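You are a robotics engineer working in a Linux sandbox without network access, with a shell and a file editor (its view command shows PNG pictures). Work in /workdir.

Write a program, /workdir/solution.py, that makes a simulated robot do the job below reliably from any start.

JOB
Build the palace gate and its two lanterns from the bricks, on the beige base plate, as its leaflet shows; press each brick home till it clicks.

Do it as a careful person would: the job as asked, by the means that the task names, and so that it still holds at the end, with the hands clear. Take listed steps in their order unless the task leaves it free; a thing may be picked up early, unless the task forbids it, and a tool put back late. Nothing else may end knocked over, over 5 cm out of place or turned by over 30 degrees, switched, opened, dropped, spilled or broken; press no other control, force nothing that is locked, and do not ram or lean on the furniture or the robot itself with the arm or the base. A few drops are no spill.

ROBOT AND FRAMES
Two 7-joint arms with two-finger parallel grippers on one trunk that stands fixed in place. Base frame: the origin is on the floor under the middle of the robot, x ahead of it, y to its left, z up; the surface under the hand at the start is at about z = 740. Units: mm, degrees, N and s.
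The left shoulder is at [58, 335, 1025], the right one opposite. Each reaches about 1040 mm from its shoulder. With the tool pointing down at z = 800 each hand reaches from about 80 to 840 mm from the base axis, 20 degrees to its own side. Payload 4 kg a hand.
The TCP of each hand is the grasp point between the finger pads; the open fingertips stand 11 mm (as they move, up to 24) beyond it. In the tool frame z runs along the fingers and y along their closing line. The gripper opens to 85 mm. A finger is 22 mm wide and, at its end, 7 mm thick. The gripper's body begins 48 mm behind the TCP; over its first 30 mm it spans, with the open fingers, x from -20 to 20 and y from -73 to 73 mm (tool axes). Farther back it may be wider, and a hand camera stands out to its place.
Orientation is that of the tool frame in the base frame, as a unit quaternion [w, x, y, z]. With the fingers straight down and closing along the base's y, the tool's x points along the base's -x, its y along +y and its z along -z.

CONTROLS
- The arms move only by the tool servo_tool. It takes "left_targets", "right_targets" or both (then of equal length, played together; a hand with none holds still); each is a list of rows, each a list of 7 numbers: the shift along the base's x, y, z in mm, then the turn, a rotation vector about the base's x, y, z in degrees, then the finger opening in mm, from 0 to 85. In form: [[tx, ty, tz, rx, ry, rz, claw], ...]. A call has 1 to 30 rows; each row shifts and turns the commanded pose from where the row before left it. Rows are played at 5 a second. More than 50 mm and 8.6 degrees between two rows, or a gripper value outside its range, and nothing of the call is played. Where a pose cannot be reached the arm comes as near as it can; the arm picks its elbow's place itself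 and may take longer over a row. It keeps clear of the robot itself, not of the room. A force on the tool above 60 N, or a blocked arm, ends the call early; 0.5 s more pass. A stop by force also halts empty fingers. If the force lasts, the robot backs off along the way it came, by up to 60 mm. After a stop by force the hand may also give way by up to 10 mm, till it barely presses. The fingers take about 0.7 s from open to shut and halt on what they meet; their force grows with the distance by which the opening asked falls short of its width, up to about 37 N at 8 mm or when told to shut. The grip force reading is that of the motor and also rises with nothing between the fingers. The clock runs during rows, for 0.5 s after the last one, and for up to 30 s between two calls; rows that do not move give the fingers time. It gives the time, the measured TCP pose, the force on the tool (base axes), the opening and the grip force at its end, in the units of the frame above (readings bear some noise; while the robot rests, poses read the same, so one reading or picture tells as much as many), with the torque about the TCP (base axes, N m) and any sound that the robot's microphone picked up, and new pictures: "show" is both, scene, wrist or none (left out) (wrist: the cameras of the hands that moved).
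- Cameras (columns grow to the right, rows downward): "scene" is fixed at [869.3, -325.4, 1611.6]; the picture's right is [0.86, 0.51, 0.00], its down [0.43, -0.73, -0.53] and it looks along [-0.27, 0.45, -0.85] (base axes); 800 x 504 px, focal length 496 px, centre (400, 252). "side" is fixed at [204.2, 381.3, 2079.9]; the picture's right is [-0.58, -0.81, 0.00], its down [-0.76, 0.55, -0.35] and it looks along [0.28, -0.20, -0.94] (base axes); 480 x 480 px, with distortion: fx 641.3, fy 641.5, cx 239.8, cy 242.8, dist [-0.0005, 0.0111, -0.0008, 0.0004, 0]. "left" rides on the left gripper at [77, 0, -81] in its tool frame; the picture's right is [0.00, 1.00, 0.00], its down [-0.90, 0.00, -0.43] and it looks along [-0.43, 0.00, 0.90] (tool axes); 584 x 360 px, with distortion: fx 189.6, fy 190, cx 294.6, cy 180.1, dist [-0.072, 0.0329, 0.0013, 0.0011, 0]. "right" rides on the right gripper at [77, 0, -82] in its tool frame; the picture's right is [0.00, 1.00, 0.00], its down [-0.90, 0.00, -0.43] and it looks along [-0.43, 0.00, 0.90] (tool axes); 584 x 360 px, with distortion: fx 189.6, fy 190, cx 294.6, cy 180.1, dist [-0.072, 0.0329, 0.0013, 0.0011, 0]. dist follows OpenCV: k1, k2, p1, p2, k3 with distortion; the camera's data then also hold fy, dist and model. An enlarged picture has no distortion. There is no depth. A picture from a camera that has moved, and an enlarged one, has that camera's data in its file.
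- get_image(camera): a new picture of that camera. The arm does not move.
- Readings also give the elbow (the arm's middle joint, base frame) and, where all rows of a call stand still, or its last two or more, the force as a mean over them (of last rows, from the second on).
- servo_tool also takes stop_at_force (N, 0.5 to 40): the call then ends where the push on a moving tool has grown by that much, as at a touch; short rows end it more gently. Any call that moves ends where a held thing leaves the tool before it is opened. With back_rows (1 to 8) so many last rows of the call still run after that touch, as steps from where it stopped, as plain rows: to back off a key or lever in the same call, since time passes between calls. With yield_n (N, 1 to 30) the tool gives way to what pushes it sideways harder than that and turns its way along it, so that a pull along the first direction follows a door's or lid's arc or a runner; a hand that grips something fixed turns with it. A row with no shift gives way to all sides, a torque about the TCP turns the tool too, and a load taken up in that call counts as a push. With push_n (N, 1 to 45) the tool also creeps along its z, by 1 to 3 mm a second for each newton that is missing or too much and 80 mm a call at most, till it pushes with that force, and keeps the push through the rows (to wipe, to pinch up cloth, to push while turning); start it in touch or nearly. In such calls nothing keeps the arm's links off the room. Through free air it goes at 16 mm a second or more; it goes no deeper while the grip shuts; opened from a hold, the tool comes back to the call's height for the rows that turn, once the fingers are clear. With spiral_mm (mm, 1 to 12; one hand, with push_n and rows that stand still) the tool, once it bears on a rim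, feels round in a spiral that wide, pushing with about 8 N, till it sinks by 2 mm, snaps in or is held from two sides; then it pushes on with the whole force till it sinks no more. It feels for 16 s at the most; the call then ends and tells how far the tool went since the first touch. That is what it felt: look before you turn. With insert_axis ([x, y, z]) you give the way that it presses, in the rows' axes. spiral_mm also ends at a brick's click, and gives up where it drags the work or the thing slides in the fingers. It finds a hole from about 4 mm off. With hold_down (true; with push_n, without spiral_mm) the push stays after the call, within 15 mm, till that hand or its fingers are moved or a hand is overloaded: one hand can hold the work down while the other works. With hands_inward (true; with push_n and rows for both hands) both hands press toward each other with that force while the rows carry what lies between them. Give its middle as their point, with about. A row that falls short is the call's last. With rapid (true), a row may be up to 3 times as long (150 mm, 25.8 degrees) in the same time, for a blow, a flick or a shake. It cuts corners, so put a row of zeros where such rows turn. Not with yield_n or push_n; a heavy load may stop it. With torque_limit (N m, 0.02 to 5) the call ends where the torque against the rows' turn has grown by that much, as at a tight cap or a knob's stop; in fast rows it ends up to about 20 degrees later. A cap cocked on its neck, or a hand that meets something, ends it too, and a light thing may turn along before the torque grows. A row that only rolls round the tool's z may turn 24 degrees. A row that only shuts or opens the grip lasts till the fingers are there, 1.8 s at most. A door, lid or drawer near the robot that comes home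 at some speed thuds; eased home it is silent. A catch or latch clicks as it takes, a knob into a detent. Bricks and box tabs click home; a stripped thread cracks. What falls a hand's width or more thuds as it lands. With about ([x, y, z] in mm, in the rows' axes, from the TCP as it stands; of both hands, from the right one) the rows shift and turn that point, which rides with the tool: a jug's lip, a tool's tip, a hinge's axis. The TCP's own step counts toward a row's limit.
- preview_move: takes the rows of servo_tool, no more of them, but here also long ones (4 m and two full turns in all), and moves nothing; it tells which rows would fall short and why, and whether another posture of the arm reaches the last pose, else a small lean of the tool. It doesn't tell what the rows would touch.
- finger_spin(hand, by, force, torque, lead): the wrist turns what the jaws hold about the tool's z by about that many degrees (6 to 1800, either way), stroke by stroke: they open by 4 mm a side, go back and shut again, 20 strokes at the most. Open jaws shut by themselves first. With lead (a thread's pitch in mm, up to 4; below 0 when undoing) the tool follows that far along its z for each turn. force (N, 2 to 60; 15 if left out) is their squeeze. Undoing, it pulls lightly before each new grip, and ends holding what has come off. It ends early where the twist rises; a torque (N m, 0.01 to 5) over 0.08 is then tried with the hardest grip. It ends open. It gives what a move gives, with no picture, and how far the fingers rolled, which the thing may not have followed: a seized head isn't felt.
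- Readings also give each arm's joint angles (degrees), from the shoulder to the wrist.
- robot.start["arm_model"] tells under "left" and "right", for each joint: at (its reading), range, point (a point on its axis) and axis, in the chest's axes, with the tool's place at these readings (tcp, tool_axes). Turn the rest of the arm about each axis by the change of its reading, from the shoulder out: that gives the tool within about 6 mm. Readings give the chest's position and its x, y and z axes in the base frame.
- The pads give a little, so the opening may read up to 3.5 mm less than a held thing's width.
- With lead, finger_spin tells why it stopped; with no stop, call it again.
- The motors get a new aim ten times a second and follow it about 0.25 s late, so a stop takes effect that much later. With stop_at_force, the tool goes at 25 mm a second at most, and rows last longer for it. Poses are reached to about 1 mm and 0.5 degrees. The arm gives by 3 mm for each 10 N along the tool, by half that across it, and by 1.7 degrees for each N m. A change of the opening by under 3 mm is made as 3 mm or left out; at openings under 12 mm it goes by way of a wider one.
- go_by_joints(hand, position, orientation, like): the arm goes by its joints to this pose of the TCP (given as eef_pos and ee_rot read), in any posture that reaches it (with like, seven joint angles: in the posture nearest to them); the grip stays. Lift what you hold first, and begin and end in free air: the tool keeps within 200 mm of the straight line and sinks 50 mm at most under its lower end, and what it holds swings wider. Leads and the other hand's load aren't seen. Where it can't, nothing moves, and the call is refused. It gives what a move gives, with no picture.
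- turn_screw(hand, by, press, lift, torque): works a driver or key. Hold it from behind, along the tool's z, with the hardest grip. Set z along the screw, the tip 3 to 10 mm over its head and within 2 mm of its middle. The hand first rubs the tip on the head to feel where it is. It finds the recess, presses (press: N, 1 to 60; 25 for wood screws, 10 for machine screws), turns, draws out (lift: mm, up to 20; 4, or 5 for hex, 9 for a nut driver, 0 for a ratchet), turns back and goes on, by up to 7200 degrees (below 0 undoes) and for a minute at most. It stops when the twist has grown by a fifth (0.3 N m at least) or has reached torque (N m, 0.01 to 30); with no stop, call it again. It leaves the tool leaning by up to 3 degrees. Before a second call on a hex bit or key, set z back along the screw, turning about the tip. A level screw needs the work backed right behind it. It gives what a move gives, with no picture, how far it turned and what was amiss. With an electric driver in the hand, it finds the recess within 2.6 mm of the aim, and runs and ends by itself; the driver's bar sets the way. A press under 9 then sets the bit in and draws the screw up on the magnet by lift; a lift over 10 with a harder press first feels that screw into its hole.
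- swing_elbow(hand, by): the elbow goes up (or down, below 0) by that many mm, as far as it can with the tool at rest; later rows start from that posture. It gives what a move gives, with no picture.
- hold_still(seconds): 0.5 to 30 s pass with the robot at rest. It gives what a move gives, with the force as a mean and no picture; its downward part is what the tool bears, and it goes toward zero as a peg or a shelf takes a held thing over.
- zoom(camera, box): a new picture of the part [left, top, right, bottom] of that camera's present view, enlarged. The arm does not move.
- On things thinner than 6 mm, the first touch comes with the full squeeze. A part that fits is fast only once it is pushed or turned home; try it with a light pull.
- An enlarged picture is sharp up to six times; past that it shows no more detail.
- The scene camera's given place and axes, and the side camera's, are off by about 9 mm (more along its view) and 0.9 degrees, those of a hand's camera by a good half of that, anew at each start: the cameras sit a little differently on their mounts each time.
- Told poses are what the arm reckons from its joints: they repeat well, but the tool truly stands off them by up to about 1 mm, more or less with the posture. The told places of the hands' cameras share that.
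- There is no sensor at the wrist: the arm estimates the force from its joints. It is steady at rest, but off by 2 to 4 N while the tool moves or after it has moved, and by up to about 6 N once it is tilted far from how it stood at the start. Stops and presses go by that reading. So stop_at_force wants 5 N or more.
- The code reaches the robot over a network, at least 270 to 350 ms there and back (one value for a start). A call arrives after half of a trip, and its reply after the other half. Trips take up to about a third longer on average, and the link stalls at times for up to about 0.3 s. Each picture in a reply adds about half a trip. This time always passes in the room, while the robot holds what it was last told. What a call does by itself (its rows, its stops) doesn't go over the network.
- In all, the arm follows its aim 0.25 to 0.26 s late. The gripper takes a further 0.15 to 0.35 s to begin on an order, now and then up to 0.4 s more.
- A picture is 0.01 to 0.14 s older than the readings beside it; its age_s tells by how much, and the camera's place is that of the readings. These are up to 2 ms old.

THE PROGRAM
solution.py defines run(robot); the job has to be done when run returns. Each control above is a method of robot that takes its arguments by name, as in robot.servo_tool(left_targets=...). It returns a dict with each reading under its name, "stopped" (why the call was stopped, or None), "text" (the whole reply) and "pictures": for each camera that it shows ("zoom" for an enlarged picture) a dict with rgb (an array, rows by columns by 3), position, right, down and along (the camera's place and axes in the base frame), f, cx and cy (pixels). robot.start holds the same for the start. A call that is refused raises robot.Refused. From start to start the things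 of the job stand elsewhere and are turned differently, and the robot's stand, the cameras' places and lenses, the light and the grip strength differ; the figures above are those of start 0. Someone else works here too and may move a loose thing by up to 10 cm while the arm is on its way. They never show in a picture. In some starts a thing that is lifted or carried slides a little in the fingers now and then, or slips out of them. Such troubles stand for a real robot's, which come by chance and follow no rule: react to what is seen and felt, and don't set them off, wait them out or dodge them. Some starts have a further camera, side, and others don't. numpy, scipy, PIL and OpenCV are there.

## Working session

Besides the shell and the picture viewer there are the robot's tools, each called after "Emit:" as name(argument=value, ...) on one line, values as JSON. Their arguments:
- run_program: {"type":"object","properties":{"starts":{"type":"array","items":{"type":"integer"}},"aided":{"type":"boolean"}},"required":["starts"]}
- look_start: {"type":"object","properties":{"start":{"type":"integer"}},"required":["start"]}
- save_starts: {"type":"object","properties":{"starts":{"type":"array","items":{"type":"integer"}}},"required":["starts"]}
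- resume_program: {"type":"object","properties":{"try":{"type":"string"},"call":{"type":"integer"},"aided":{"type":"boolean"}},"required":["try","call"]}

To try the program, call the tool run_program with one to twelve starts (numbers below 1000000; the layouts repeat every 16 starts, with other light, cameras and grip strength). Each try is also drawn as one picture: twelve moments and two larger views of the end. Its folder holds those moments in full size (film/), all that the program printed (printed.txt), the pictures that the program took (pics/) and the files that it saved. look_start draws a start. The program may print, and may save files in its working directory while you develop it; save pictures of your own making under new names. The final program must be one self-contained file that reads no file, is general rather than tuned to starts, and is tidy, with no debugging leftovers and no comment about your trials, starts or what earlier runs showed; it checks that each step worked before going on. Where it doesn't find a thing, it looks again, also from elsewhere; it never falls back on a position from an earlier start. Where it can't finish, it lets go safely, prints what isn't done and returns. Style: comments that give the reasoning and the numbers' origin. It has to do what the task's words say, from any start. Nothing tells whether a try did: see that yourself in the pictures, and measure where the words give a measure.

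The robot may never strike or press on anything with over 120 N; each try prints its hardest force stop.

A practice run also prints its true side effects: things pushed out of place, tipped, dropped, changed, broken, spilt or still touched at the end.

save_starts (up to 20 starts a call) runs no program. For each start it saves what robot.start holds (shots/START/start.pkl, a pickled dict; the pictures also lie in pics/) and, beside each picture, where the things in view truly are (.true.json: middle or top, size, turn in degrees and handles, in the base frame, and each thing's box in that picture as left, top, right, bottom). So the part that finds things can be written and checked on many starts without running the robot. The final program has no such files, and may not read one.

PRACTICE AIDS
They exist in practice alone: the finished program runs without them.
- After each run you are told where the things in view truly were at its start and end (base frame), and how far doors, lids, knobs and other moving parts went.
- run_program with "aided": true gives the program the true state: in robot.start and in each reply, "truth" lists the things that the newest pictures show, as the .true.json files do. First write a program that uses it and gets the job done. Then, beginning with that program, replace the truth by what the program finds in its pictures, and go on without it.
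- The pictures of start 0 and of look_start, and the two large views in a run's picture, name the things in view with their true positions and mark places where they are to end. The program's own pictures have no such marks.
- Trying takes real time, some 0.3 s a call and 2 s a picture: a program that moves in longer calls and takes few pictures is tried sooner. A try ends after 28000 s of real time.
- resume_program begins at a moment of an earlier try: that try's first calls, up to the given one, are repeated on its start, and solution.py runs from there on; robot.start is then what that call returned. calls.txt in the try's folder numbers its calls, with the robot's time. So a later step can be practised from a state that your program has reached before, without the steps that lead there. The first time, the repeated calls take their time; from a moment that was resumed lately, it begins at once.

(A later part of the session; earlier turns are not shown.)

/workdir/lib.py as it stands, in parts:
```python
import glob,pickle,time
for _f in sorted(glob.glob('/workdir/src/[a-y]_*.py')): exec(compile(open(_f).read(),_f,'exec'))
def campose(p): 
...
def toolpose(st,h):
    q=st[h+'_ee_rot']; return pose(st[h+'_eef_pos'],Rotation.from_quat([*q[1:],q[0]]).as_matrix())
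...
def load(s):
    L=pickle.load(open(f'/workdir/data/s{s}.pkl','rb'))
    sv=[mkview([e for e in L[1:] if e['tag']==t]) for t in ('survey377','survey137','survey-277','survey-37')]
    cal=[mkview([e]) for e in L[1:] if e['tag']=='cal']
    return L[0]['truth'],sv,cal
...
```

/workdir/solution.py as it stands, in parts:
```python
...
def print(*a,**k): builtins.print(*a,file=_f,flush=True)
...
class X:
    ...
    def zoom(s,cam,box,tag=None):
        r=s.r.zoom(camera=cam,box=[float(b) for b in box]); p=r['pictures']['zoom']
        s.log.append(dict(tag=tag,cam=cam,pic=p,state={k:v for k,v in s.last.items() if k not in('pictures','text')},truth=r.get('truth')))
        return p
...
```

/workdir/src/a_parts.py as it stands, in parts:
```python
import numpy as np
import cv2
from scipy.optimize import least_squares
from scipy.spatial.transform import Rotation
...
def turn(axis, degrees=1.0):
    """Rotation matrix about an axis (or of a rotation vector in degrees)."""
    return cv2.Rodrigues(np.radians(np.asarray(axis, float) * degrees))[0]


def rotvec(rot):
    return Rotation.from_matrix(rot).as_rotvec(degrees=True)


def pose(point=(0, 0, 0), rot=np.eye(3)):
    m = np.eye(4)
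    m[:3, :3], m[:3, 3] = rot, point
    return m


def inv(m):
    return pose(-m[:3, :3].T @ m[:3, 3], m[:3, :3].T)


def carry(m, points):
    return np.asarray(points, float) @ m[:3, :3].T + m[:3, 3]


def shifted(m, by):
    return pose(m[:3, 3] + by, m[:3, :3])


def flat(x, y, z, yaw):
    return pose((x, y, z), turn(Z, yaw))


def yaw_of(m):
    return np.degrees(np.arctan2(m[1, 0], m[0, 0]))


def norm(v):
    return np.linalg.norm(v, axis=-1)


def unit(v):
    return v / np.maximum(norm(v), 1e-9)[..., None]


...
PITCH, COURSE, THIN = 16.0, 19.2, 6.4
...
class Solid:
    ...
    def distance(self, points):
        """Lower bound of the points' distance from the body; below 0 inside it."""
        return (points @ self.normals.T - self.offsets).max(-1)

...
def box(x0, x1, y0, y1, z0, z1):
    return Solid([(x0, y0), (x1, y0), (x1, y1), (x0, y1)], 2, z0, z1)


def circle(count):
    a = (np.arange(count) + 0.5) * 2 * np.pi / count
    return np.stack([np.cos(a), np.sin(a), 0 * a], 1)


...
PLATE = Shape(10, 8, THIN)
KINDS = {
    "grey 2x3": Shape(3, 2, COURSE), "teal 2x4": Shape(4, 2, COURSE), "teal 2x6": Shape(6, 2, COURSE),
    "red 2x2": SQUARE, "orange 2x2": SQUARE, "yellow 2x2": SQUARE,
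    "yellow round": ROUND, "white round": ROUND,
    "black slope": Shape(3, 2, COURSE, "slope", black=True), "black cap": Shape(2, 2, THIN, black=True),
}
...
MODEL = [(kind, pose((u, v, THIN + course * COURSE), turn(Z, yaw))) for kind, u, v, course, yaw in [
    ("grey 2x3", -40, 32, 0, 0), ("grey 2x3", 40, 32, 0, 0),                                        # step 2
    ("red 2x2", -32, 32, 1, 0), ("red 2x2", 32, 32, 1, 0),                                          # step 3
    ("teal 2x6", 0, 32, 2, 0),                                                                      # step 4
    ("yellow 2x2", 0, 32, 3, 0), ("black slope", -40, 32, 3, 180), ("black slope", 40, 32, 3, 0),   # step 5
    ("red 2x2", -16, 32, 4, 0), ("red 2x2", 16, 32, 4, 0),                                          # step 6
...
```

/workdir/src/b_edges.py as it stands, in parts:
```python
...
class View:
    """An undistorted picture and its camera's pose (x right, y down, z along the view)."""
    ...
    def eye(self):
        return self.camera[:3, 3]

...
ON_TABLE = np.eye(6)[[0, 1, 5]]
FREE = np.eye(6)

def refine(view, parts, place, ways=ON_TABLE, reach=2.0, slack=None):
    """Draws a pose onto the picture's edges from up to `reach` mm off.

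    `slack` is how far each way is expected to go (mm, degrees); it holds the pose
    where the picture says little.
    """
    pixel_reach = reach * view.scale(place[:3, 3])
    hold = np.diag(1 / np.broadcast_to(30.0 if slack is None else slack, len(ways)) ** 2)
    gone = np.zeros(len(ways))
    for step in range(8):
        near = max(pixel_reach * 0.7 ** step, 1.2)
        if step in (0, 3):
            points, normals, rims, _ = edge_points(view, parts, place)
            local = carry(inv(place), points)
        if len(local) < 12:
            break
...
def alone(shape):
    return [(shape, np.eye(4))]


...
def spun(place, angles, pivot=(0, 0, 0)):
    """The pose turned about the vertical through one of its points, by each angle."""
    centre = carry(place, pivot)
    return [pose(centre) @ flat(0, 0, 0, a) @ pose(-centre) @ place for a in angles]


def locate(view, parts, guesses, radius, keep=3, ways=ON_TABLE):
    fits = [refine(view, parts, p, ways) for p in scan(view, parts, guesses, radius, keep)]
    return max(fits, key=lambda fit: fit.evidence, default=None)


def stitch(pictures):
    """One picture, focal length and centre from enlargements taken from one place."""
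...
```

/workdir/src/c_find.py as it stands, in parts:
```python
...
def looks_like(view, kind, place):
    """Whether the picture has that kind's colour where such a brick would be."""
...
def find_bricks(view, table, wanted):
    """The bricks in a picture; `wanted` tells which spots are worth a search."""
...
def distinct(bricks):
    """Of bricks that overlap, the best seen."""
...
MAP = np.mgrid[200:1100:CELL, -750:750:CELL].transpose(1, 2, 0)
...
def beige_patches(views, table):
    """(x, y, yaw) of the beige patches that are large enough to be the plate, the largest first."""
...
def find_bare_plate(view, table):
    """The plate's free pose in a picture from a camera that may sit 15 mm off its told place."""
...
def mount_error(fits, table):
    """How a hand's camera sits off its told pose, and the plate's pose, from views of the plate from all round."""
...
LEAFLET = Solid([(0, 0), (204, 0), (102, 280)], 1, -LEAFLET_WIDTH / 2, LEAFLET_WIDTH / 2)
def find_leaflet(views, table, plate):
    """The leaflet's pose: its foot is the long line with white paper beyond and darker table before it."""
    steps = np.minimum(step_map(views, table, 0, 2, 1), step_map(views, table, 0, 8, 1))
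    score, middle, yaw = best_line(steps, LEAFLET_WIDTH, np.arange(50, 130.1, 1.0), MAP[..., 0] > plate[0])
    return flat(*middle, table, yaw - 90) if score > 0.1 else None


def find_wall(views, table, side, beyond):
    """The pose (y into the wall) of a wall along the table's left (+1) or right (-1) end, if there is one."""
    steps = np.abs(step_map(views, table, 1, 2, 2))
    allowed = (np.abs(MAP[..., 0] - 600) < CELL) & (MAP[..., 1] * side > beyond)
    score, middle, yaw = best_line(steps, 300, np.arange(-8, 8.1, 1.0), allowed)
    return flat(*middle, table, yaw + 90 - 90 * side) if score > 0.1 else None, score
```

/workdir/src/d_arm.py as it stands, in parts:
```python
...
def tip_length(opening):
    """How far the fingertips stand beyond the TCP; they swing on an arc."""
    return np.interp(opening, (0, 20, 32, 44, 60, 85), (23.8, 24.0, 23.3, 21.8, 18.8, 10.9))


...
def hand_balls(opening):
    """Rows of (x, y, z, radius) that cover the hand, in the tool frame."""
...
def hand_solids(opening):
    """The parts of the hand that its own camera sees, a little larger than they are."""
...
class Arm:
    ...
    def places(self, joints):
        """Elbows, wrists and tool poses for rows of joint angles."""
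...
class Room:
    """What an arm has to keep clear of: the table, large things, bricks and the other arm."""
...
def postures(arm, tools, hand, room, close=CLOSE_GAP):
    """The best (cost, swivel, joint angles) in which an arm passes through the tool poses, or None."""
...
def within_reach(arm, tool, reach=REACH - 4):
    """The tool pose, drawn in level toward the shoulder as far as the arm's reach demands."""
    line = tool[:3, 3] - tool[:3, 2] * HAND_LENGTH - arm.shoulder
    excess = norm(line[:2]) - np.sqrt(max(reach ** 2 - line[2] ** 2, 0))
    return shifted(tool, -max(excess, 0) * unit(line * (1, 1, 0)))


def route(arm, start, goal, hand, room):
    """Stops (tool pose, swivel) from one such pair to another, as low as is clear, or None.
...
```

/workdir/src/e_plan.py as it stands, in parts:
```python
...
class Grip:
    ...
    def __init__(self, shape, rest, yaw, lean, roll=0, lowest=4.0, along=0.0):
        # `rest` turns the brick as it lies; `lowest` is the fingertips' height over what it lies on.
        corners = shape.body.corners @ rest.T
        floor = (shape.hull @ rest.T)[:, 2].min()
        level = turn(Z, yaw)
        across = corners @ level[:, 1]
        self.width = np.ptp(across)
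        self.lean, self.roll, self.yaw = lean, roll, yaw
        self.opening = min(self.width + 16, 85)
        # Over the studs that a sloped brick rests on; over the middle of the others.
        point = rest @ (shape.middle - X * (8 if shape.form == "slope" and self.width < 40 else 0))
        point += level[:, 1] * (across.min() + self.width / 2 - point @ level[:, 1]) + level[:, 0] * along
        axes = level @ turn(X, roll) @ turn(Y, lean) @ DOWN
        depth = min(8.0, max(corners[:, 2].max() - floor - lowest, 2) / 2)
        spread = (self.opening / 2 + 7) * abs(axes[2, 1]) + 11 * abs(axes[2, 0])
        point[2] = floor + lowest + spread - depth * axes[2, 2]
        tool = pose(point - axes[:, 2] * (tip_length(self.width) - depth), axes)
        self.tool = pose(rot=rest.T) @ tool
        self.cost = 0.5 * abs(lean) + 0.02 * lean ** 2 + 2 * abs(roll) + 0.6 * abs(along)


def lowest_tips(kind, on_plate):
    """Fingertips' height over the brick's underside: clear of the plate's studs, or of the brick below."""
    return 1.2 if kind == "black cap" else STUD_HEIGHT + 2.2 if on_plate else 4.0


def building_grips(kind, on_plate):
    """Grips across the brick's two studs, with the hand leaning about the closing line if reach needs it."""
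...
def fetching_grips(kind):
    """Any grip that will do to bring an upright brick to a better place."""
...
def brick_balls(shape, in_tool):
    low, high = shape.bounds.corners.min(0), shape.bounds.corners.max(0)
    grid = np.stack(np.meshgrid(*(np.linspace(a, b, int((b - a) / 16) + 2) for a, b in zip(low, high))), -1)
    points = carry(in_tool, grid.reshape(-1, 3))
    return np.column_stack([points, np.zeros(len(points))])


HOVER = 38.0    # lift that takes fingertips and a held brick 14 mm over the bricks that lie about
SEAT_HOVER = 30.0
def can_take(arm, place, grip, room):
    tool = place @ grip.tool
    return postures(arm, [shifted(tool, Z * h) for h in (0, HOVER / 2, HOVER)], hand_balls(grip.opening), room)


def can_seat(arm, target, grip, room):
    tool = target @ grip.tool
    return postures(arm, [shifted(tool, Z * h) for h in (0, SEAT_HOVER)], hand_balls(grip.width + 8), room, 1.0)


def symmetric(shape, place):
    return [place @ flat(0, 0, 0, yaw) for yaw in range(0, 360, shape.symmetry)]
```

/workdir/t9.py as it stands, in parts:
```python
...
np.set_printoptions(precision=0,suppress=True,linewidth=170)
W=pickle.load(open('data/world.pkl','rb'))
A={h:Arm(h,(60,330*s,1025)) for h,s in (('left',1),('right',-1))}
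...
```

```bash
cd /workdir; python3 - <<'E'
p='src/e_plan.py'; s=open(p).read()
s=s.replace("+ 0.6 * abs(along)","+ 0.6 * abs(along) + 8 * (self.width > 40)")
open(p,'w').write(s)
p='src/b_edges.py'; s=open(p).read()
s=s.replace("def refine(view, parts, place, ways=ON_TABLE, reach=2.0, slack=None):","def refine(view, parts, place, ways=ON_TABLE, reach=2.0, slack=30.0):")
s=s.replace("np.broadcast_to(30.0 if slack is None else slack, len(ways))","np.broadcast_to(slack, len(ways))")
open(p,'w').write(s)
E
cat > src/f_hand.py <<'E'


# ------------------------------------------------------------------ moving and looking

class Setback(Exception):
    """A step did not work; the job looks round and tries again."""


class Hand:
    """One arm's readings, moves and camera."""

    def __init__(self, robot, name):
        self.robot, self.name = robot, name
        start = robot.start
        joints = start["arm_model"][name]["point"]
        self.arm = Arm(name, np.array(start["chest position"]) + (*joints[0][:2], joints[1][2]))
        self.lens = start["pictures"][name]
        self.mount = np.eye(4)      # how the camera sits off its told pose
        self.read(start)
        self.asked = min(self.opening, 85.0)
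        self.held = None            # (brick, its pose in the tool frame)
        self.parked = False

    def read(self, reply):
        w, *xyz = reply[self.name + "_ee_rot"]
        self.tool = pose(reply[self.name + "_eef_pos"], Rotation.from_quat([*xyz, w]).as_matrix())
        self.force = np.array(reply.get(self.name + "_mean force", reply[self.name + "_force"]), float)
        self.opening = reply[self.name + "_opening"]
        self.swivel = self.arm.swivel(self.tool, np.array(reply[self.name + "_elbow"]))
        self.stopped = reply["stopped"]
        self.heard = str(reply.get("heard", ""))
        log("   ", self.name[0], reply["time"], self.tool[:3, 3], "F", self.force, "T", reply[self.name + "_ft_torque"], "op", self.opening, reply[self.name + "_grip_force"], "sw %.0f" % self.swivel, {k: v for k, v in reply.items() if v and not k.startswith(("left_", "right_", "chest", "text", "pictures", "truth", "time", "arm_model"))} or "")  #DBG

    def balls(self):
        balls = hand_balls(self.opening)
        return np.vstack([balls, brick_balls(self.held[0].shape, self.held[1])]) if self.held else balls

    def rows(self, rows, **options):
        rows = [[float(value) for value in row] for row in rows]
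        self.read(self.robot.servo_tool(**{self.name + "_targets": rows}, **options))

    def nudge(self, shift, spin=(0, 0, 0), pace=15.0, rest=0, **options):
        """Shifts and turns the commanded pose, by `pace` mm a row at most; `rest` still rows follow."""
        count = int(np.clip(np.ceil(max(norm(np.array(shift, float)) / pace, norm(np.array(spin, float)) / 4)),
                            1, 30 - rest))
        step = [*(np.array(shift) / count), *(np.array(spin) / count), self.asked]
        self.parked = False
        self.rows([step] * count + [[0] * 6 + [self.asked]] * rest, **options)

    def move(self, tool, **options):
        """A short straight move through free air."""
        self.nudge(tool[:3, 3] - self.tool[:3, 3], rotvec(tool[:3, :3] @ self.tool[:3, :3].T), **options)

    def set_opening(self, opening):
        if abs(opening - self.asked) >= 3:
            self.asked = opening
            self.rows([[0] * 6 + [opening]])

    def follow(self, stops):
        """Goes through a route's stops by the joints, which also settles where the elbow is."""
        self.parked = False
        for tool, swivel in stops:
            x, y, z, w = Rotation.from_matrix(tool[:3, :3]).as_quat()
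            try:
                self.read(self.robot.go_by_joints(
                    hand=self.name, position=tool[:3, 3].tolist(), orientation=[float(v) for v in (w, x, y, z)],
                    like=np.clip(self.arm.joints(tool, swivel), -174, 174).tolist()))
            except self.robot.Refused as refusal:
                raise Setback(f"the {self.name} arm refused a move ({refusal})") from None
            if self.stopped or norm(self.tool[:3, 3] - tool[:3, 3]) > 6:
                raise Setback(f"the {self.name} arm stopped on its way ({self.stopped})")

    def look(self, boxes):
        """One view from enlargements of parts [left, top, right, bottom] of the camera's picture."""
        pictures = [self.robot.zoom(camera=self.name, box=[float(v) for v in part])["pictures"]["zoom"]
                    for part in boxes]
        axes = np.stack([pictures[0][key] for key in ("right", "down", "along")], 1)
        told = pose(pictures[0]["position"], Rotation.from_matrix(axes).as_matrix())
        view = View(*stitch(pictures), told @ self.mount, self.name, self.tool)
        view.hiders = [(solid, self.tool) for solid in hand_solids(self.opening)]
        keep_view(view, pictures, self.opening)  #DBG
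        return view

    def look_at(self, points, most=5.0, least=1.25):
        """A view of the points, enlarged between `least` and `most` times."""
        lens = self.lens
        size = np.array(lens["rgb"].shape[1::-1], float)
        local = carry(inv(self.tool @ CAMERA @ self.mount), points)
        rays = local[:, :2] / np.maximum(local[:, 2:], 10)
        spread = np.minimum(np.sum(rays ** 2, 1), 2.5)[:, None]
        rays *= 1 + lens["dist"][0] * spread + lens["dist"][1] * spread ** 2
        pixels = np.clip(rays * lens["f"] + (lens["cx"], lens["cy"]), 0, size)
        half = size / 2 * np.clip(((np.ptp(pixels, axis=0) + 6) / size).max(), 1 / most, 1 / least)
        middle = np.clip((pixels.min(0) + pixels.max(0)) / 2, half, size - half)
        return self.look([[*(middle - half), *(middle + half)]])

    def look_wide(self):
        """The table from under the camera out to the fingers, sharp enough to show studs from 340 mm."""
        return self.look([[u, v, u + 216, v + 133] for v in (0, 88) for u in (40, 186, 332)])
E
cat > src/g_job.py <<'E'


# ------------------------------------------------------------------ the job

TABLE = 740.0       # from the task's description
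WALL = box(-2000, 2000, 0, 500, -1000, 1500)


class Plan:
    """Take `brick` with `hand` by `grip`, and bring it to `goal`: its seat, or a place on the table."""

    def __init__(self, cost, hand, brick, grip, goal, final):
        self.cost, self.hand, self.brick, self.grip, self.goal, self.final = cost, hand, brick, grip, goal, final


class Job:
    def __init__(self, robot):
        self.robot = robot
        self.hands = [Hand(robot, "left"), Hand(robot, "right")]
        self.plate = None       # the plate's pose, turned the way that the model is built
        self.built = 0          # how many of the model's bricks are home
        self.bricks = []        # the loose ones
        self.fixtures = []      # (solid, pose) of the leaflet and of walls
        self.ground = None      # outline within which there is certainly table

    # -------------------------------------------------------------- the room

    def assembly(self, count=None):
        return alone(PLATE) + [(KINDS[kind], local) for kind, local in MODEL[:self.built if count is None else count]]

    def other(self, hand):
        return self.hands[hand is self.hands[0]]

    def rest_pose(self, hand):
        """Drawn in and high in front of its shoulder, where the other arm has no business."""
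        return pose((hand.arm.shoulder[0] + 280, hand.arm.shoulder[1], TABLE + 320), turn(Z, 180) @ DOWN)

    def room(self, hand, without=None, plate=None, count=None, now=False):
        """The room as a hand will find it once the other one rests (or, with `now`, as it is)."""
        other = self.other(hand)
        stop = (other.tool, other.swivel) if now else (self.rest_pose(other), 0)
        centres, radii = other.arm.balls(other.arm.joints(*stop), hand_balls(48))
        plate = self.plate if plate is None else plate
        small = [(brick.shape.bounds, brick.pose) for brick in self.bricks if brick is not without]
        if plate is not None:
            small += [(shape.bounds, plate @ local) for shape, local in self.assembly(count)]
        return Room(TABLE, self.fixtures, small, (centres[radii > 4], radii[radii > 4]))

    def travel(self, hand, tool, swivel=0):
        stops = route(hand.arm, (hand.tool, hand.swivel), (tool, swivel), hand.balls(), self.room(hand, now=True))
        if stops is None:
            raise Setback(f"the {hand.name} arm has no clear way")
        log("travel", hand.name, [s[0][:3, 3].round().tolist() for s in stops])  #DBG
        hand.follow(stops)

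    def rest(self, hand):
        if not hand.parked:
            self.travel(hand, self.rest_pose(hand))
            hand.parked = True

    def viewpoint(self, hand, point, height, headings):
        """A (tool pose, swivel) from which the camera sees a point between its foot and the fingers."""
        room, shoulder = self.room(hand), hand.arm.shoulder
        bearing = np.degrees(np.arctan2(point[1] - shoulder[1], point[0] - shoulder[0]))
        for back in (0, 40, 80, 130):
            for heading in headings:
                axes = turn(Z, bearing + heading * hand.arm.side) @ DOWN
                spot = np.array([*point[:2], TABLE + height]) - axes[:, 0] * (77 - 0.17 * (height + 81))
                spot -= back * unit((spot - shoulder * (1, 0.5, 1)) * (1, 1, 0))
                tool = within_reach(hand.arm, pose(spot, axes), 705)
                found = postures(hand.arm, [tool], hand_balls(hand.opening), room, 20)
                if found and found[0] < 6:
                    return tool, found[1]
        return None

    # -------------------------------------------------------------- the first look round

    def survey(self):
        """Finds the plate, the bricks, the leaflet and any wall, and how each camera sits."""
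        views, outward = [], []
        for hand, offsets in zip(self.hands, ((-193, 47), (-53, -293))):
            side = hand.arm.side
            # Two views a hand cover the table from wall to wall; the outer one keeps the elbow near the shoulder's plane.
            for offset in offsets:
                y = hand.arm.shoulder[1] + side * offset
                self.travel(hand, pose((590, y, TABLE + 260), turn(Z, 90 * side) @ DOWN))
                views.append(hand.look_wide())
                if offset == max(offsets):
                    outward.append(hand.look([[130, 110, 460, 313]]))
        patches = beige_patches(views, TABLE)
        if not patches:
            raise Setback("the plate is not in sight")
        self.find_fixtures(views, outward, patches[0])
        for hand in self.hands[::-1]:
            self.calibrate(hand, patches[0], [view for view in views if view.hand == hand.name])
            for view in views + outward:
                if view.hand == hand.name:
                    view.camera = view.camera @ hand.mount
        self.find_fixtures(views, outward, self.plate[:2, 3])
        self.bricks = distinct([brick for view in views for brick in find_bricks(view, TABLE, self.may_lie_at)])
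        corners = [b.middle for b in self.bricks] + list(carry(self.plate, PLATE.body.corners))
        self.ground = cv2.convexHull(np.float32(corners)[:, :2])
        self.plate = min(symmetric(PLATE, self.plate), key=self.effort)
        log("survey", self.plate[:2, 3], yaw_of(self.plate), [(p[:2, 3], yaw_of(p)) for _, p in self.fixtures], len(self.bricks), sorted(b.kind for b in self.bricks))  #DBG

    def find_fixtures(self, views, outward, plate):
        leaflet = find_leaflet(views, TABLE, plate)
        self.fixtures = [(LEAFLET, leaflet)] if leaflet is not None else []
        for hand, view in zip(self.hands, outward):
            wall = find_wall([view], TABLE, hand.arm.side, abs(hand.arm.shoulder[1]) + 70)
            if wall is not None:
                self.fixtures.append((WALL, wall))

    def calibrate(self, hand, plate, views):
        """Measures how the hand's camera sits by looking at the plate from three sides."""
        self.rest(self.other(hand))
        fits = []
        for headings, height in (((280, 260, 300), 150), ((190, 170, 210), 125), ((90, 110, 70), 150),
                                 ((235, 145), 175), ((50, 310), 175)):
            stop = self.viewpoint(hand, plate, height, headings) if len(fits) < 3 else None
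            if stop:
                self.travel(hand, *stop)
                view = hand.look_at(np.array([*plate[:2], TABLE]) + circle(12) * 100, least=1.7)
                fits += filter(None, [find_bare_plate(view, TABLE)])
        if len(fits) < 2:
            raise Setback("the plate could not be measured")
        hand.mount, self.plate, worst = mount_error(fits, TABLE)
        # The far views add the long base that shows how the camera is turned about the tool's axis.
        for view in views:
            fit = refine(view, alone(PLATE), view.camera @ inv(view.camera @ hand.mount) @ self.plate, FREE, 3.0)
            fit = refine(view, alone(PLATE), fit.pose, FREE, 1.0)
            if fit.share > 0.5 and fit.match > 0.6:
                fits.append(fit)
        hand.mount, self.plate, worst = mount_error(fits, TABLE)
        log("mount", hand.name, hand.mount[:3, 3], rotvec(hand.mount[:3, :3]), self.plate[:2, 3], yaw_of(self.plate), [round(f.match, 2) for f in fits], worst)  #DBG

    def may_lie_at(self, spot):
        point = np.array([*spot[:2], TABLE + 3])
        solids = self.fixtures + [(PLATE.body, self.plate)]
        return spot[0] > 250 and all(solid.distance(carry(inv(place), point)) > 3 for solid, place in solids)

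    def effort(self, plate):
        """How awkward the model is to reach with the plate taken this way round."""
        return sum(min([cost for cost, *_ in self.seatings(index, plate, 1)], default=300)
                   for index in range(len(MODEL)))

    # -------------------------------------------------------------- planning

    def seatings(self, index, plate=None, per_hand=999):
        """The ways (cost, hand, grip, seat) to press a brick of the model home."""
        kind, local = MODEL[index]
        plate = self.plate if plate is None else plate
        ways = []
        for hand in self.hands:
            room, count = self.room(hand, plate=plate, count=index), 0
            for grip in building_grips(kind, local[2, 3] < COURSE):
                found = count < per_hand and can_seat(hand.arm, plate @ local, grip, room)
                if found:
                    ways.append((grip.cost + found[0], hand, grip, plate @ local))
                    count += 1
        return sorted(ways, key=lambda way: way[0])

    def errand(self, hand, brick, grip, goal):
        """The cost of the way: changing hands, the distances and the roll of the wrist."""
        arm, take, bring = hand.arm, brick.pose @ grip.tool, goal @ grip.tool
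        turns = np.abs(arm.joints(take, 0) - arm.joints(bring, 0)).max()
        empty = np.abs(arm.joints(take, 0) - arm.joints(hand.tool, hand.swivel)).max()
        return 3 * hand.parked + 0.01 * norm(take[:3, 3] - bring[:3, 3]) + 0.025 * turns + 0.01 * empty

    def plan(self):
        kind = MODEL[self.built][0]
        shape = KINDS[kind]
        bricks = [brick for brick in self.bricks if brick.kind == kind]
        if not bricks:
            raise Setback(f"no loose {kind} is known")
        seatings = self.seatings(self.built)
        if not seatings:
            raise Setback(f"the place of the {kind} is out of reach")
        best = Plan(np.inf, *[None] * 5)
        for brick in bricks:
            rooms = {hand: self.room(hand, brick) for hand in self.hands}
            for cost, hand, grip, seat in seatings:
                for place in symmetric(shape, brick.pose) if cost < best.cost else ():
                    found = can_take(hand.arm, place, grip, rooms[hand])
                    if found:
                        # The brick keeps its frame; the grip and the seat are turned instead.
                        spin = inv(brick.pose) @ place
                        turned = grip.turned(spin)
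                        total = cost + found[0] + self.errand(hand, brick, turned, seat @ inv(spin))
                        if total < best.cost:
                            best = Plan(total, hand, brick, turned, seat @ inv(spin), True)
        if best.cost > seatings[0][0] + 22:
            for brick in bricks:
                relay = self.plan_relay(brick, seatings)
                if relay and relay.cost < best.cost:
                    best = relay
        if best.hand is None:
            raise Setback(f"there is no way to take a {kind}")
        return best

    def free_spots(self, brick):
        """Points on the table with room round them, the nearest to the brick's way to the plate first."""
        spots = MAP[::7, ::7].reshape(-1, 2)
        spots = spots[[cv2.pointPolygonTest(self.ground, (float(x), float(y)), True) > 15 for x, y in spots]]
        points = np.column_stack([spots, np.full(len(spots), TABLE + 3)])
        solids = [(b.shape.body, b.pose) for b in self.bricks if b is not brick] + [(PLATE.body, self.plate)]
        room = np.min([solid.distance(carry(inv(place), points)) for solid, place in solids + self.fixtures], 0)
        room -= norm(np.array(brick.shape.half))
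        cost = 0.012 * (norm(points - brick.middle) + norm(points - self.plate[:3, 3])) + 0.25 * np.maximum(35 - room, 0)
        return [(cost[i], points[i]) for i in np.argsort(cost) if room[i] > 12]

    def plan_relay(self, brick, seatings):
        """A first grip that only brings the brick to where a good second one can take it."""
        rooms = {hand: self.room(hand, brick) for hand in self.hands}
        takes = []
        for grip in fetching_grips(brick.kind):
            if takes and grip.cost > min(take[0] for take in takes) + 8:
                break
            for hand in self.hands:
                found = can_take(hand.arm, brick.pose, grip, rooms[hand])
                if found:
                    takes.append((grip.cost + found[0], hand, grip))
        takes = sorted(takes, key=lambda take: take[0])[:4]
        best, tried = None, []
        for spot_cost, spot in self.free_spots(brick) if takes else ():
            if any(norm(spot - old) < 45 for old in tried):
                continue
            tried.append(spot)
            if best and len(tried) > 8:
                break
            for yaw in range(0, 360, 30):
                place = flat(*spot[:2], TABLE, yaw)
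                first = next(((cost + found[0], hand, grip) for cost, hand, grip in takes
                              for found in [can_take(hand.arm, place, grip, rooms[hand])] if found), None)
                second = first and next((cost + found[0] for cost, hand, grip, _ in seatings[:6]
                                         for found in [can_take(hand.arm, place, grip, rooms[hand])] if found), None)
                if second is not None:
                    total = 14 + spot_cost + 0.5 * first[0] + second + 0.5 * self.errand(first[1], brick, first[2], place)
                    if best is None or total < best.cost:
                        best = Plan(total, first[1], brick, first[2], place, False)
        return best

    # -------------------------------------------------------------- taking a brick

    def sight(self, hand, brick):
        """Measures the brick from the hand's hover; False if it is not about where it was."""
        view = hand.look_at(brick.middle + circle(8) * (norm(np.array(brick.shape.half)) + 22))
        parts = alone(brick.shape)
        fit = locate(view, parts, spun(brick.pose, range(-9, 10, 3)), 9)
        fit = fit and refine(view, parts, fit.pose, FREE[[0, 1, 2, 5]], 1.0, (30, 30, 0.15, 30))
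        log("sight", brick.kind, fit and ("%.2f" % fit.match, fit.pose[:3, 3] - brick.pose[:3, 3], yaw_of(inv(brick.pose) @ fit.pose)))  #DBG
        note("sight", view, parts, fit)  #DBG
        if not fit or fit.match < 0.45 or not looks_like(view, brick.kind, fit.pose):
            return False
        brick.pose = shifted(fit.pose, Z * (brick.pose[2, 3] - fit.pose[2, 3]))
        return True

    def take(self, plan):
        hand, brick, grip = plan.hand, plan.brick, plan.grip
        self.rest(self.other(hand))
        hand.set_opening(grip.opening)
        room = self.room(hand, brick)
        self.travel(hand, shifted(brick.pose @ grip.tool, Z * HOVER), can_take(hand.arm, brick.pose, grip, room)[1])
        for _ in range(3):
            if not self.sight(hand, brick):
                raise Setback(f"the {brick.kind} is not where it was")
            tool = brick.pose @ grip.tool
            offset = norm((tool - hand.tool)[:2, 3])
            if offset > 1.5:
                hand.move(shifted(tool, Z * HOVER))
            if offset < 5:
                break
        thin = brick.shape.height < COURSE
        hand.move(shifted(tool, Z * (3 if thin else 0)), stop_at_force=10)
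        if hand.tool[2, 3] > tool[2, 3] + 5:
            raise Setback("the fingers met something on the way down")
        if thin:
            # The arm's 1 mm of doubt is much on a 6.4 mm edge: feel for the table, then clear it.
            hand.nudge(-Z * 11, pace=0.8, stop_at_force=5)
            drop = tip_length(grip.width) - tip_length(grip.opening)
            log("touch", hand.tool[2, 3] - tool[2, 3], drop)  #DBG
            hand.move(shifted(hand.tool, Z * (drop + 1.0)))
        hand.set_opening(0)
        if abs(hand.opening - grip.width) > 4:
            raise Setback(f"the fingers did not close on the {brick.kind}")
        hand.held = brick, inv(hand.tool) @ brick.pose
        log("grasp", hand.held[1][:3, 3], inv(grip.tool)[:3, 3])  #DBG
        hand.held = brick, pose(hand.held[1][:3, 3] * (1, 0, 1) + inv(grip.tool)[:3, 3] * Y, inv(grip.tool)[:3, :3])
        self.bricks.remove(brick)
        hand.nudge(Z * HOVER, pace=10)
        self.measure_held(hand)

    def measure_held(self, hand):
        """Measures where the brick sits in the fingers."""
        brick, expected = hand.held
        if hand.opening < 15:
            raise Setback(f"the {brick.kind} slipped out")
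        place = hand.tool @ expected
        view = hand.look_at(carry(place, brick.shape.hull * 1.15), most=4.0)
        parts = alone(brick.shape)
        ways = np.kron(np.eye(2), hand.tool[:3, :3].T)
        fit = refine(view, parts, place, ways, 2.0, (3, 0.3, 3, 0.2, 3, 3 if brick.shape.form == "round" else 0.3))
        fit = refine(view, parts, fit.pose, ways, 0.7, (3, 0.3, 3, 0.2, 3, 3 if brick.shape.form == "round" else 0.3))
        hand.held = brick, inv(hand.tool) @ fit.pose
        log("held %.2f" % fit.match, hand.held[1][:3, 3], "d", hand.held[1][:3, 3] - expected[:3, 3], rotvec(hand.held[1][:3, :3] @ expected[:3, :3].T))  #DBG
        note("held", view, parts, fit)  #DBG

    def put_down(self, plan):
        hand, brick = plan.hand, plan.brick
        swivel = can_take(hand.arm, plan.goal, plan.grip, self.room(hand))[1]
        self.travel(hand, shifted(plan.goal @ inv(hand.held[1]), Z * HOVER), swivel)
        self.measure_held(hand)
        hand.move(shifted(plan.goal @ inv(hand.held[1]), Z * 3), stop_at_force=10)
        hand.nudge(-Z * 8, pace=1.0, stop_at_force=5)
        hand.set_opening(plan.grip.opening)
        brick.pose, hand.held = plan.goal, None
        self.bricks.append(brick)
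        hand.nudge(Z * HOVER)

    # -------------------------------------------------------------- pressing a brick home

    def measure_seat(self, hand, local):
        """Where a seat (given on the plate) is, in the same camera's eyes as the held brick."""
        seat = self.plate @ local
        view = hand.look_at(np.vstack([carry(self.plate, PLATE.body.corners), carry(seat, PLATE.body.corners * 0.3)]),
                            least=1.8)
        brick, in_tool = hand.held
        view.hiders.append((brick.shape.bounds, hand.tool @ in_tool))
        parts = self.assembly()
        fit = refine(view, parts, self.plate, FREE[[0, 1, 2, 5]], 3.5, (30, 30, 1, 30))
        fit = refine(view, parts, fit.pose, FREE, 1.0, (30, 30, 1, 0.05, 0.05, 30))
        log("seat %.2f %.2f" % (fit.match, fit.share), fit.pose[:3, 3] - self.plate[:3, 3], rotvec(fit.pose[:3, :3] @ self.plate[:3, :3].T))  #DBG
        note("seat", view, parts, fit)  #DBG
        self.plate = flat(*fit.pose[:2, 3], TABLE, yaw_of(fit.pose))
        seat = fit.pose @ local
        return flat(*seat[:3, 3], yaw_of(seat))

    def seat(self, plan):
        hand, brick = plan.hand, plan.brick
        local = inv(self.plate) @ plan.goal
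        swivel = can_seat(hand.arm, plan.goal, plan.grip, self.room(hand))[1]
        self.travel(hand, shifted(plan.goal @ inv(hand.held[1]), Z * SEAT_HOVER), swivel)
        self.measure_held(hand)
        seat = self.measure_seat(hand, local)
        own = MODEL[self.built][1][:3, 3]
        aside = sum((unit(own - l[:3, 3]) for k, l in MODEL[:self.built]
                     if l[2, 3] == own[2] and norm(own - l[:3, 3]) < 50), np.zeros(3))
        aside = self.plate[:3, :3] @ aside * 2
        if norm(aside):
            hand.move(shifted(seat @ inv(hand.held[1]), Z * SEAT_HOVER + aside))
        hand.move(shifted(seat @ inv(hand.held[1]), Z * 8 + aside), stop_at_force=10)
        self.measure_held(hand)
        seat = self.measure_seat(hand, local)
        self.press(hand, local, seat)
        hand.set_opening(plan.grip.width + 10)
        hand.held = None
        self.built += 1
        hand.nudge(Z * 30)

    def build(self):
        while self.built < len(MODEL):
            plan = self.plan()
            log("PLAN", self.built, plan.brick.kind, plan.brick.middle, plan.hand.name, "final" if plan.final else plan.goal[:2, 3], "lean", plan.grip.lean, plan.grip.roll, "w %.0f cost %.0f" % (plan.grip.width, plan.cost))  #DBG
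            self.take(plan)
            if plan.final:
                self.seat(plan)
            else:
                self.put_down(plan)
E
cat > exp_press.py <<'E'

TRIALS=[(0,0,0),(1,0,0),(0,1,0),(0,0,1),(-1,0,0),(0,-1,0),(0,0,-1)]
def press(self,hand,local,seat):
    brick,in_tool=hand.held
    d=np.array(TRIALS[self.built%7]); studs={'grey 2x3':6,'teal 2x6':8,'teal 2x4':8}.get(brick.kind,4)
    if brick.kind=='black slope' or self.built==9: d=d*(0,1,1)
    for k in ((2.4,1.8,1.2,.6,0,0) if d.any() else (0,0)):
        yawk=np.degrees(k/brick.shape.half[0])
        aim=seat@flat(d[0]*k,d[1]*k,0,d[2]*yawk)@inv(in_tool); true=seat@inv(in_tool)
        hand.move(shifted(aim,Z*6.5),rest=2); f0=hand.force.copy()
        log('TRY',self.built,brick.kind,d,k,'at',(hand.tool-aim)[:3,3],'f0',f0)
        clicked=False
        for i in range(9):
            hand.nudge(-Z*(4 if i==0 else 2.5),pace=1.5,rest=2)
            rel=inv(seat)@hand.tool@in_tool
            log('   P',rel[:3,3],rotvec(rel[:3,:3]),'F',(hand.force-f0)@seat[:3,:3],hand.heard)
            if 'click' in hand.heard: clicked=True; break
            if hand.force[2]-f0[2]>3*studs+12 or hand.stopped: break
        if clicked:
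            log('RESULT',self.built,brick.kind,d,k,'clicked F %.0f'%(hand.force[2]-f0[2]),'rel',rel[:3,3])
            hand.nudge(Z*(hand.force[2]-f0[2])/2.2,rest=2)
            return
        log('RESULT',self.built,brick.kind,d,k,'no F %.0f'%(hand.force[2]-f0[2]),'rel',rel[:3,3])
        hand.nudge(Z*(4+2.5*i+1.5),pace=5)
        self.measure_held(hand); brick,in_tool=hand.held; seat=self.measure_seat(hand,local)
    raise Setback('no click')
Job.press=press
def run(robot):
    job=Job(robot)
    try:
        job.survey(); job.build()
    except Setback as e: log('SETBACK',e); print('SETBACK',job.built,e)
E
cat > dbg.py <<'E'
import builtins,pickle,re,time as _time
import numpy as np
_f=open('log.txt','w'); _n=open('notes.pkl','wb'); _views=[0]
np.set_printoptions(precision=2,suppress=True,linewidth=200,legacy='1.25')
def log(*a): builtins.print(*[('%.2f'%x if isinstance(x,float) else x) for x in a],file=_f,flush=True)
def keep_view(view,pictures,opening):
    view.serial=_views[0]; _views[0]+=1
    png=cv2.imencode('.png',np.clip(view.rgb,0,255).astype(np.uint8),[cv2.IMWRITE_PNG_COMPRESSION,1])[1].tobytes()
    pickle.dump(dict(tag='view',n=view.serial,png=png,f=view.f,centre=view.centre,camera=view.camera,hand=view.hand,tool=view.tool,opening=opening),_n); _n.flush()
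    log('    view',view.serial)
def note(tag,view,parts,fit,**k):
    names={id(s):k for k,s in KINDS.items()}; names[id(PLATE)]='plate'
    pickle.dump(dict(tag=tag,n=view.serial,camera=view.camera,parts=[(names[id(s)],l) for s,l in parts],pose=fit.pose if fit else None,match=fit.match if fit else 0,**k),_n); _n.flush()
E
cat > mk.py <<'E'
import sys,glob
# mk.py final | mk.py dbg [extra.py ...]
src=''.join(open(f).read() for f in sorted(glob.glob('/workdir/src/*.py')))
if sys.argv[1]=='final': src=''.join(l for l in src.splitlines(True) if '#DBG' not in l)
else: src=open('/workdir/dbg.py').read()+src+''.join(open(f).read() for f in sys.argv[2:])
open('/workdir/solution.py','w').write(src); compile(src,'solution.py','exec'); print(len(src.splitlines()),'lines')
E
python3 - <<'E'
p='/workdir/src/e_plan.py'; s=open(p).read()
s=s.replace('''

def lowest_tips''','''
    def turned(self, spin):
        """The same grip on a brick that is taken as turned by one of its symmetries."""
        grip = copy.copy(self)
        grip.tool = spin @ self.tool
        return grip


def lowest_tips''')
open(p,'w').write(s)
p='/workdir/src/a_parts.py'; s=open(p).read()
s=s.replace("import numpy as np\nimport cv2\n","import copy\n\nimport cv2\nimport numpy as np\n")
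open(p,'w').write(s)
p='/workdir/src/c_find.py'; s=open(p).read()
s=s.replace("if score > 0.1 else None, score","if score > 0.1 else None")
open(p,'w').write(s)
s=open('/workdir/lib.py').read()
s=s.replace("for _f in sorted","def log(*a): pass\ndef note(*a,**k): pass\ndef keep_view(*a): pass\nfor _f in sorted")
s+='''
def notes(run):
    out=[]; f=open(f'/workdir/runs/{run}/notes.pkl','rb')
    try:
        while True: out.append(pickle.load(f))
    except Exception: pass
    return out
def noteview(N,n,camera=None):
    e=next(x for x in N if x['tag']=='view' and x['n']==n)
    v=View(cv2.imdecode(np.frombuffer(e['png'],np.uint8),1),e['f'],e['centre'],e['camera'] if camera is None else camera,e['hand'],e['tool'])
    v.hiders=[(s,e['tool']) for s in hand_solids(e['opening'])]; v.opening=e['opening']
    return v
def noteparts(e): return [(PLATE if k=='plate' else KINDS[k],l) for k,l in e['parts']]
np.set_printoptions(precision=2,suppress=True,linewidth=180,legacy='1.25')
'''
open('/workdir/lib.py','w').write(s)
E
python3 mk.py dbg exp_press.py
```

```text
1513 lines
```

Emit:
run_program(starts=[6])

```text
start 6: the program ran to its end; ended at 30 s after 30 calls; force stops 0; side effects: none; picture: runs/011_start6/film.png
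truly, at the start (base frame, mm): beige base plate middle [542.0, 28.0, 745.0], turned 139.0 degrees; grey two-by-three brick middle [690.0, -337.0, 752.0], turned 62.0 degrees; grey two-by-three brick middle [788.0, 144.0, 752.0], turned -48.0 degrees; red two-by-two brick middle [520.0, -188.0, 752.0], turned -78.0 degrees; red two-by-two brick middle [610.0, -171.0, 752.0], turned -100.0 degrees; teal two-by-six brick middle [586.0, 413.0, 752.0], turned 110.0 degrees; black two-by-three sloped brick middle [428.0, -261.0, 752.0], turned -57.0 degrees; yellow two-by-two brick middle [663.0, -110.0, 752.0], turned -125.0 degrees; black two-by-three sloped brick middle [433.0, 414.0, 752.0], turned 44.0 degrees; red two-by-two brick middle [443.0, 177.0, 752.0], turned 100.0 degrees; red two-by-two brick middle [608.0, -291.0, 752.0], turned -91.0 degrees; teal two-by-four brick middle [668.0, 353.0, 752.0], turned -96.0 degrees; black two-by-three sloped brick middle [720.0, 87.0, 752.0], turned -95.0 degrees; black two-by-three sloped brick middle [567.0, 221.0, 752.0], turned -118.0 degrees; yellow round brick middle [497.0, -325.0, 752.0], turned -37.0 degrees; white round brick middle [800.0, 331.0, 752.0], turned 30.0 degrees
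truly, at the end (base frame, mm): beige base plate middle [542.0, 28.0, 745.0], turned 139.0 degrees; grey two-by-three brick middle [690.0, -337.0, 752.0], turned 62.0 degrees; grey two-by-three brick middle [788.0, 144.0, 752.0], turned -48.0 degrees; red two-by-two brick middle [520.0, -188.0, 752.0], turned -78.0 degrees; red two-by-two brick middle [610.0, -171.0, 752.0], turned -100.0 degrees; teal two-by-six brick middle [586.0, 413.0, 752.0], turned 110.0 degrees; black two-by-three sloped brick middle [428.0, -261.0, 752.0], turned -57.0 degrees; yellow two-by-two brick middle [663.0, -110.0, 752.0], turned -125.0 degrees; black two-by-three sloped brick middle [433.0, 414.0, 752.0], turned 44.0 degrees; red two-by-two brick middle [443.0, 177.0, 752.0], turned 100.0 degrees; red two-by-two brick middle [608.0, -291.0, 752.0], turned -91.0 degrees; teal two-by-four brick middle [668.0, 353.0, 752.0], turned -96.0 degrees; black two-by-three sloped brick middle [720.0, 87.0, 752.0], turned -95.0 degrees; black two-by-three sloped brick middle [567.0, 221.0, 752.0], turned -118.0 degrees; yellow round brick middle [497.0, -325.0, 752.0], turned -37.0 degrees; white round brick middle [800.0, 331.0, 752.0], turned 30.0 degrees
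SETBACK 0 the left arm has no clear way
```

```bash
cd /workdir; cut -c1-260 runs/011_start6/log.txt
```

```text
    l 0.00 [523.  272.8 996.1] F [0. 0. 0.] T [0.0, 0.0, 0.0] op 85.10 0.00 sw 30 
    r 0.00 [ 508.1 -192.8 1010.8] F [0. 0. 0.] T [0.0, 0.0, 0.0] op 85.10 0.00 sw 30 
travel left [[590.0, 137.0, 1000.0]]
    l 5.00 [589.9 137.1 999.4] F [ 0.7 -1.9  1.7] T [0.2, 0.08, -0.05] op 85.10 0.00 sw 3 
    view 0
travel left [[590.0, 377.0, 1000.0]]
    l 11.30 [589.8 377.5 999.7] F [-0.6 -0.9  0.2] T [0.14, -0.18, 0.04] op 85.10 0.10 sw 3 
    view 1
    view 2
travel right [[590.0, -277.0, 1000.0]]
    r 19.60 [ 589.7 -277.3 1000.2] F [ 0.6 -0.2  1.1] T [-0.23, 0.22, 0.08] op 85.10 0.00 sw 1 
    view 3
    view 4
travel right [[590.0, -37.0, 1000.0]]
    r 26.10 [589.7 -36.9 999.2] F [ 1.  -0.7  1. ] T [0.12, 0.17, -0.18] op 85.10 0.10 sw 3 
    view 5
SETBACK the left arm has no clear way
```

```bash
cd /workdir; sed -i 's/hand.arm.shoulder\[0\] + 280, hand.arm.shoulder\[1\], TABLE + 320/hand.arm.shoulder[0] + 360, hand.arm.shoulder[1], TABLE + 270/' src/g_job.py
cat > fake.py <<'E'
from lib import *
import lib,sys
class Refused(Exception): pass
class Robot:
    Refused=Refused
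    def __init__(s):
        s.start=pickle.load(open('shots/0/start.pkl','rb')); s.t=0; s.calls=0; s.high=0
        s.arm={h:Arm(h,(60,330*k,1025)) for h,k in (('left',1),('right',-1))}
        s.tool={h:toolpose(s.start,h) for h in s.arm}; s.sw={h:s.arm[h].swivel(s.tool[h],np.array(s.start[h+'_elbow'])) for h in s.arm}; s.op={h:85. for h in s.arm}; s.width=31.7
    def reply(s):
        r={'stopped':None,'time':s.t}; s.calls+=1
        for h,T in s.tool.items():
            x,y,z,w=Rotation.from_matrix(T[:3,:3]).as_quat(); q=s.arm[h].joints(T,s.sw[h])
            r.update({h+'_eef_pos':T[:3,3].copy(),h+'_ee_rot':[w,x,y,z],h+'_force':[0,0,0],h+'_opening':s.op[h] or s.width,h+'_elbow':s.arm[h].places(q)[0][0],h+'_ft_torque':0,h+'_grip_force':0})
        return r
    def servo_tool(s,**k):
        for h in s.arm:
            for r in k.get(h+'_targets',[]):
                s.tool[h]=pose(s.tool[h][:3,3]+r[:3],turn(r[3:6])@s.tool[h][:3,:3]); s.op[h]=r[6]; s.t+=.2
        s.t+=.9; return s.reply()
    def go_by_joints(s,hand,position,orientation,like):
        a=s.arm[hand]; q0=a.joints(s.tool[hand],s.sw[hand]); e,_,T=a.places(np.array(like))
        s.tool[hand]=pose(position,Rotation.from_quat([*orientation[1:],orientation[0]]).as_matrix()); s.sw[hand]=a.swivel(s.tool[hand],e[0])
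        s.t+=1.3+abs(q0-like).max()/25; return s.reply()
W=pickle.load(open('data/world.pkl','rb'))
class B(Brick):
    def __init__(s,k,p): s.kind,s.shape,s.pose,s.quality=k,KINDS[k],p,1
def mkjob(s):
    w=W[s]; r=Robot(); j=Job(r)
    j.fixtures=[(LEAFLET,w['leaflet']),(WALL,w['wall'] if w['wall'] is not None else flat(600,560,740,0))]
    j.bricks=[B(k,p) for k,p,q in w['bricks']]; j.plate=w['plate']
    j.ground=cv2.convexHull(np.float32([b.middle for b in j.bricks]+list(carry(j.plate,PLATE.body.corners)))[:,:2])
    return r,j
if __name__=='__main__':
  for s in map(int,sys.argv[1:]) if sys.argv[1:] else range(16):
    r,j=mkjob(s); t=time.time(); out=[]
    try:
        for h,y in zip(j.hands,(377,-37)): j.travel(h,pose((590,y,1000),turn(Z,90*h.arm.side)@DOWN))
        for h in j.hands[::-1]:
            j.rest(j.other(h)); n=0
            for headings,height in (((280,260,300),150),((190,170,210),125),((90,110,70),150)):
                st=j.viewpoint(h,j.plate[:2,3],height,headings)
                if st: j.travel(h,*st); n+=1
            out.append('cal%d'%n)
        j.plate=min(symmetric(PLATE,j.plate),key=j.effort)
        j.sight=lambda h,b:True; j.measure_held=lambda h:None; j.measure_seat=lambda h,l:j.plate@l; j.press=lambda h,l,s:h.nudge(-Z*8)
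        while j.built<20:
            p=j.plan(); r.width=p.grip.width
            out.append((p.hand.name[0].upper() if p.final else '['+p.hand.name[0])+('%d'%p.grip.lean if p.grip.lean else '')+('r%d'%p.grip.roll if p.grip.roll else '')+('w' if p.grip.width>40 else '')+('' if p.final else ' '+p.brick.kind.replace(' ','')[:7]+']'))
            j.take(p); (j.seat if p.final else j.put_down)(p)
            if len(out)>45: break
    except Setback as e: out.append('SETBACK '+str(e))
    print(s,'cpu %.0f sim %.0f calls %d'%(time.time()-t,r.t,r.calls),' '.join(out))
E
python3 fake.py
```

```text
Traceback (most recent call last):
  File "/workdir/fake.py", line 36, in <module>
    r,j=mkjob(s); t=time.time(); out=[]
        ~~~~~^^^
  File "/workdir/fake.py", line 32, in mkjob
    j.ground=cv2.convexHull(np.float32([b.middle for b in j.bricks]+list(carry(j.plate,PLATE.body.corners)))[:,:2])
             ~~~~~~~~~~~~~~^^^^^^^^^^^^^^^^^^^^^^^^^^^^^^^^^^^^^^^^^^^^^^^^^^^^^^^^^^^^^^^^^^^^^^^^^^^^^^^^^^^^^^^^
cv2.error: OpenCV(4.12.0) /io/opencv/modules/imgproc/src/convhull.cpp:143: error: (-215:Assertion failed) total >= 0 && (depth == CV_32F || depth == CV_32S) in function 'convexHull'
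```

```bash
cd /workdir; sed -i 's/np.float32(corners)\[:, :2\])/np.float32([corner[:2] for corner in corners]))/' src/g_job.py; sed -i 's/\[:,:2\])$/[:,:2].copy())/' fake.py; python3 fake.py
```

```text
Traceback (most recent call last):
  File "/workdir/fake.py", line 38, in <module>
    for h,y in zip(j.hands,(377,-37)): j.travel(h,pose((590,y,1000),turn(Z,90*h.arm.side)@DOWN))
                                       ~~~~~~~~^^^^^^^^^^^^^^^^^^^^^^^^^^^^^^^^^^^^^^^^^^^^^^^^^
  File "/workdir/src/g_job.py", line 54, in travel
    hand.follow(stops)
    ~~~~~~~~~~~^^^^^^^
  File "/workdir/src/f_hand.py", line 65, in follow
    self.read(self.robot.go_by_joints(
    ~~~~~~~~~^^^^^^^^^^^^^^^^^^^^^^^^^
  File "/workdir/src/f_hand.py", line 32, in read
    log("   ", self.name[0], reply["time"], self.tool[:3, 3], "F", self.force, "T", reply[self.name + "_ft_torque"], "op", self.opening, reply[self.name + "_grip_force"], "sw %.0f" % self.swivel, {k: v for k, v in reply.items() if v and not k.startswith(("left_", "right_", "chest", "text", "pictures", "truth", "time", "arm_model"))} or "")  #DBG
                                                                                                                                                                                                                                       ^
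ValueError: The truth value of an array with more than one element is ambiguous. Use a.any() or a.all()
```

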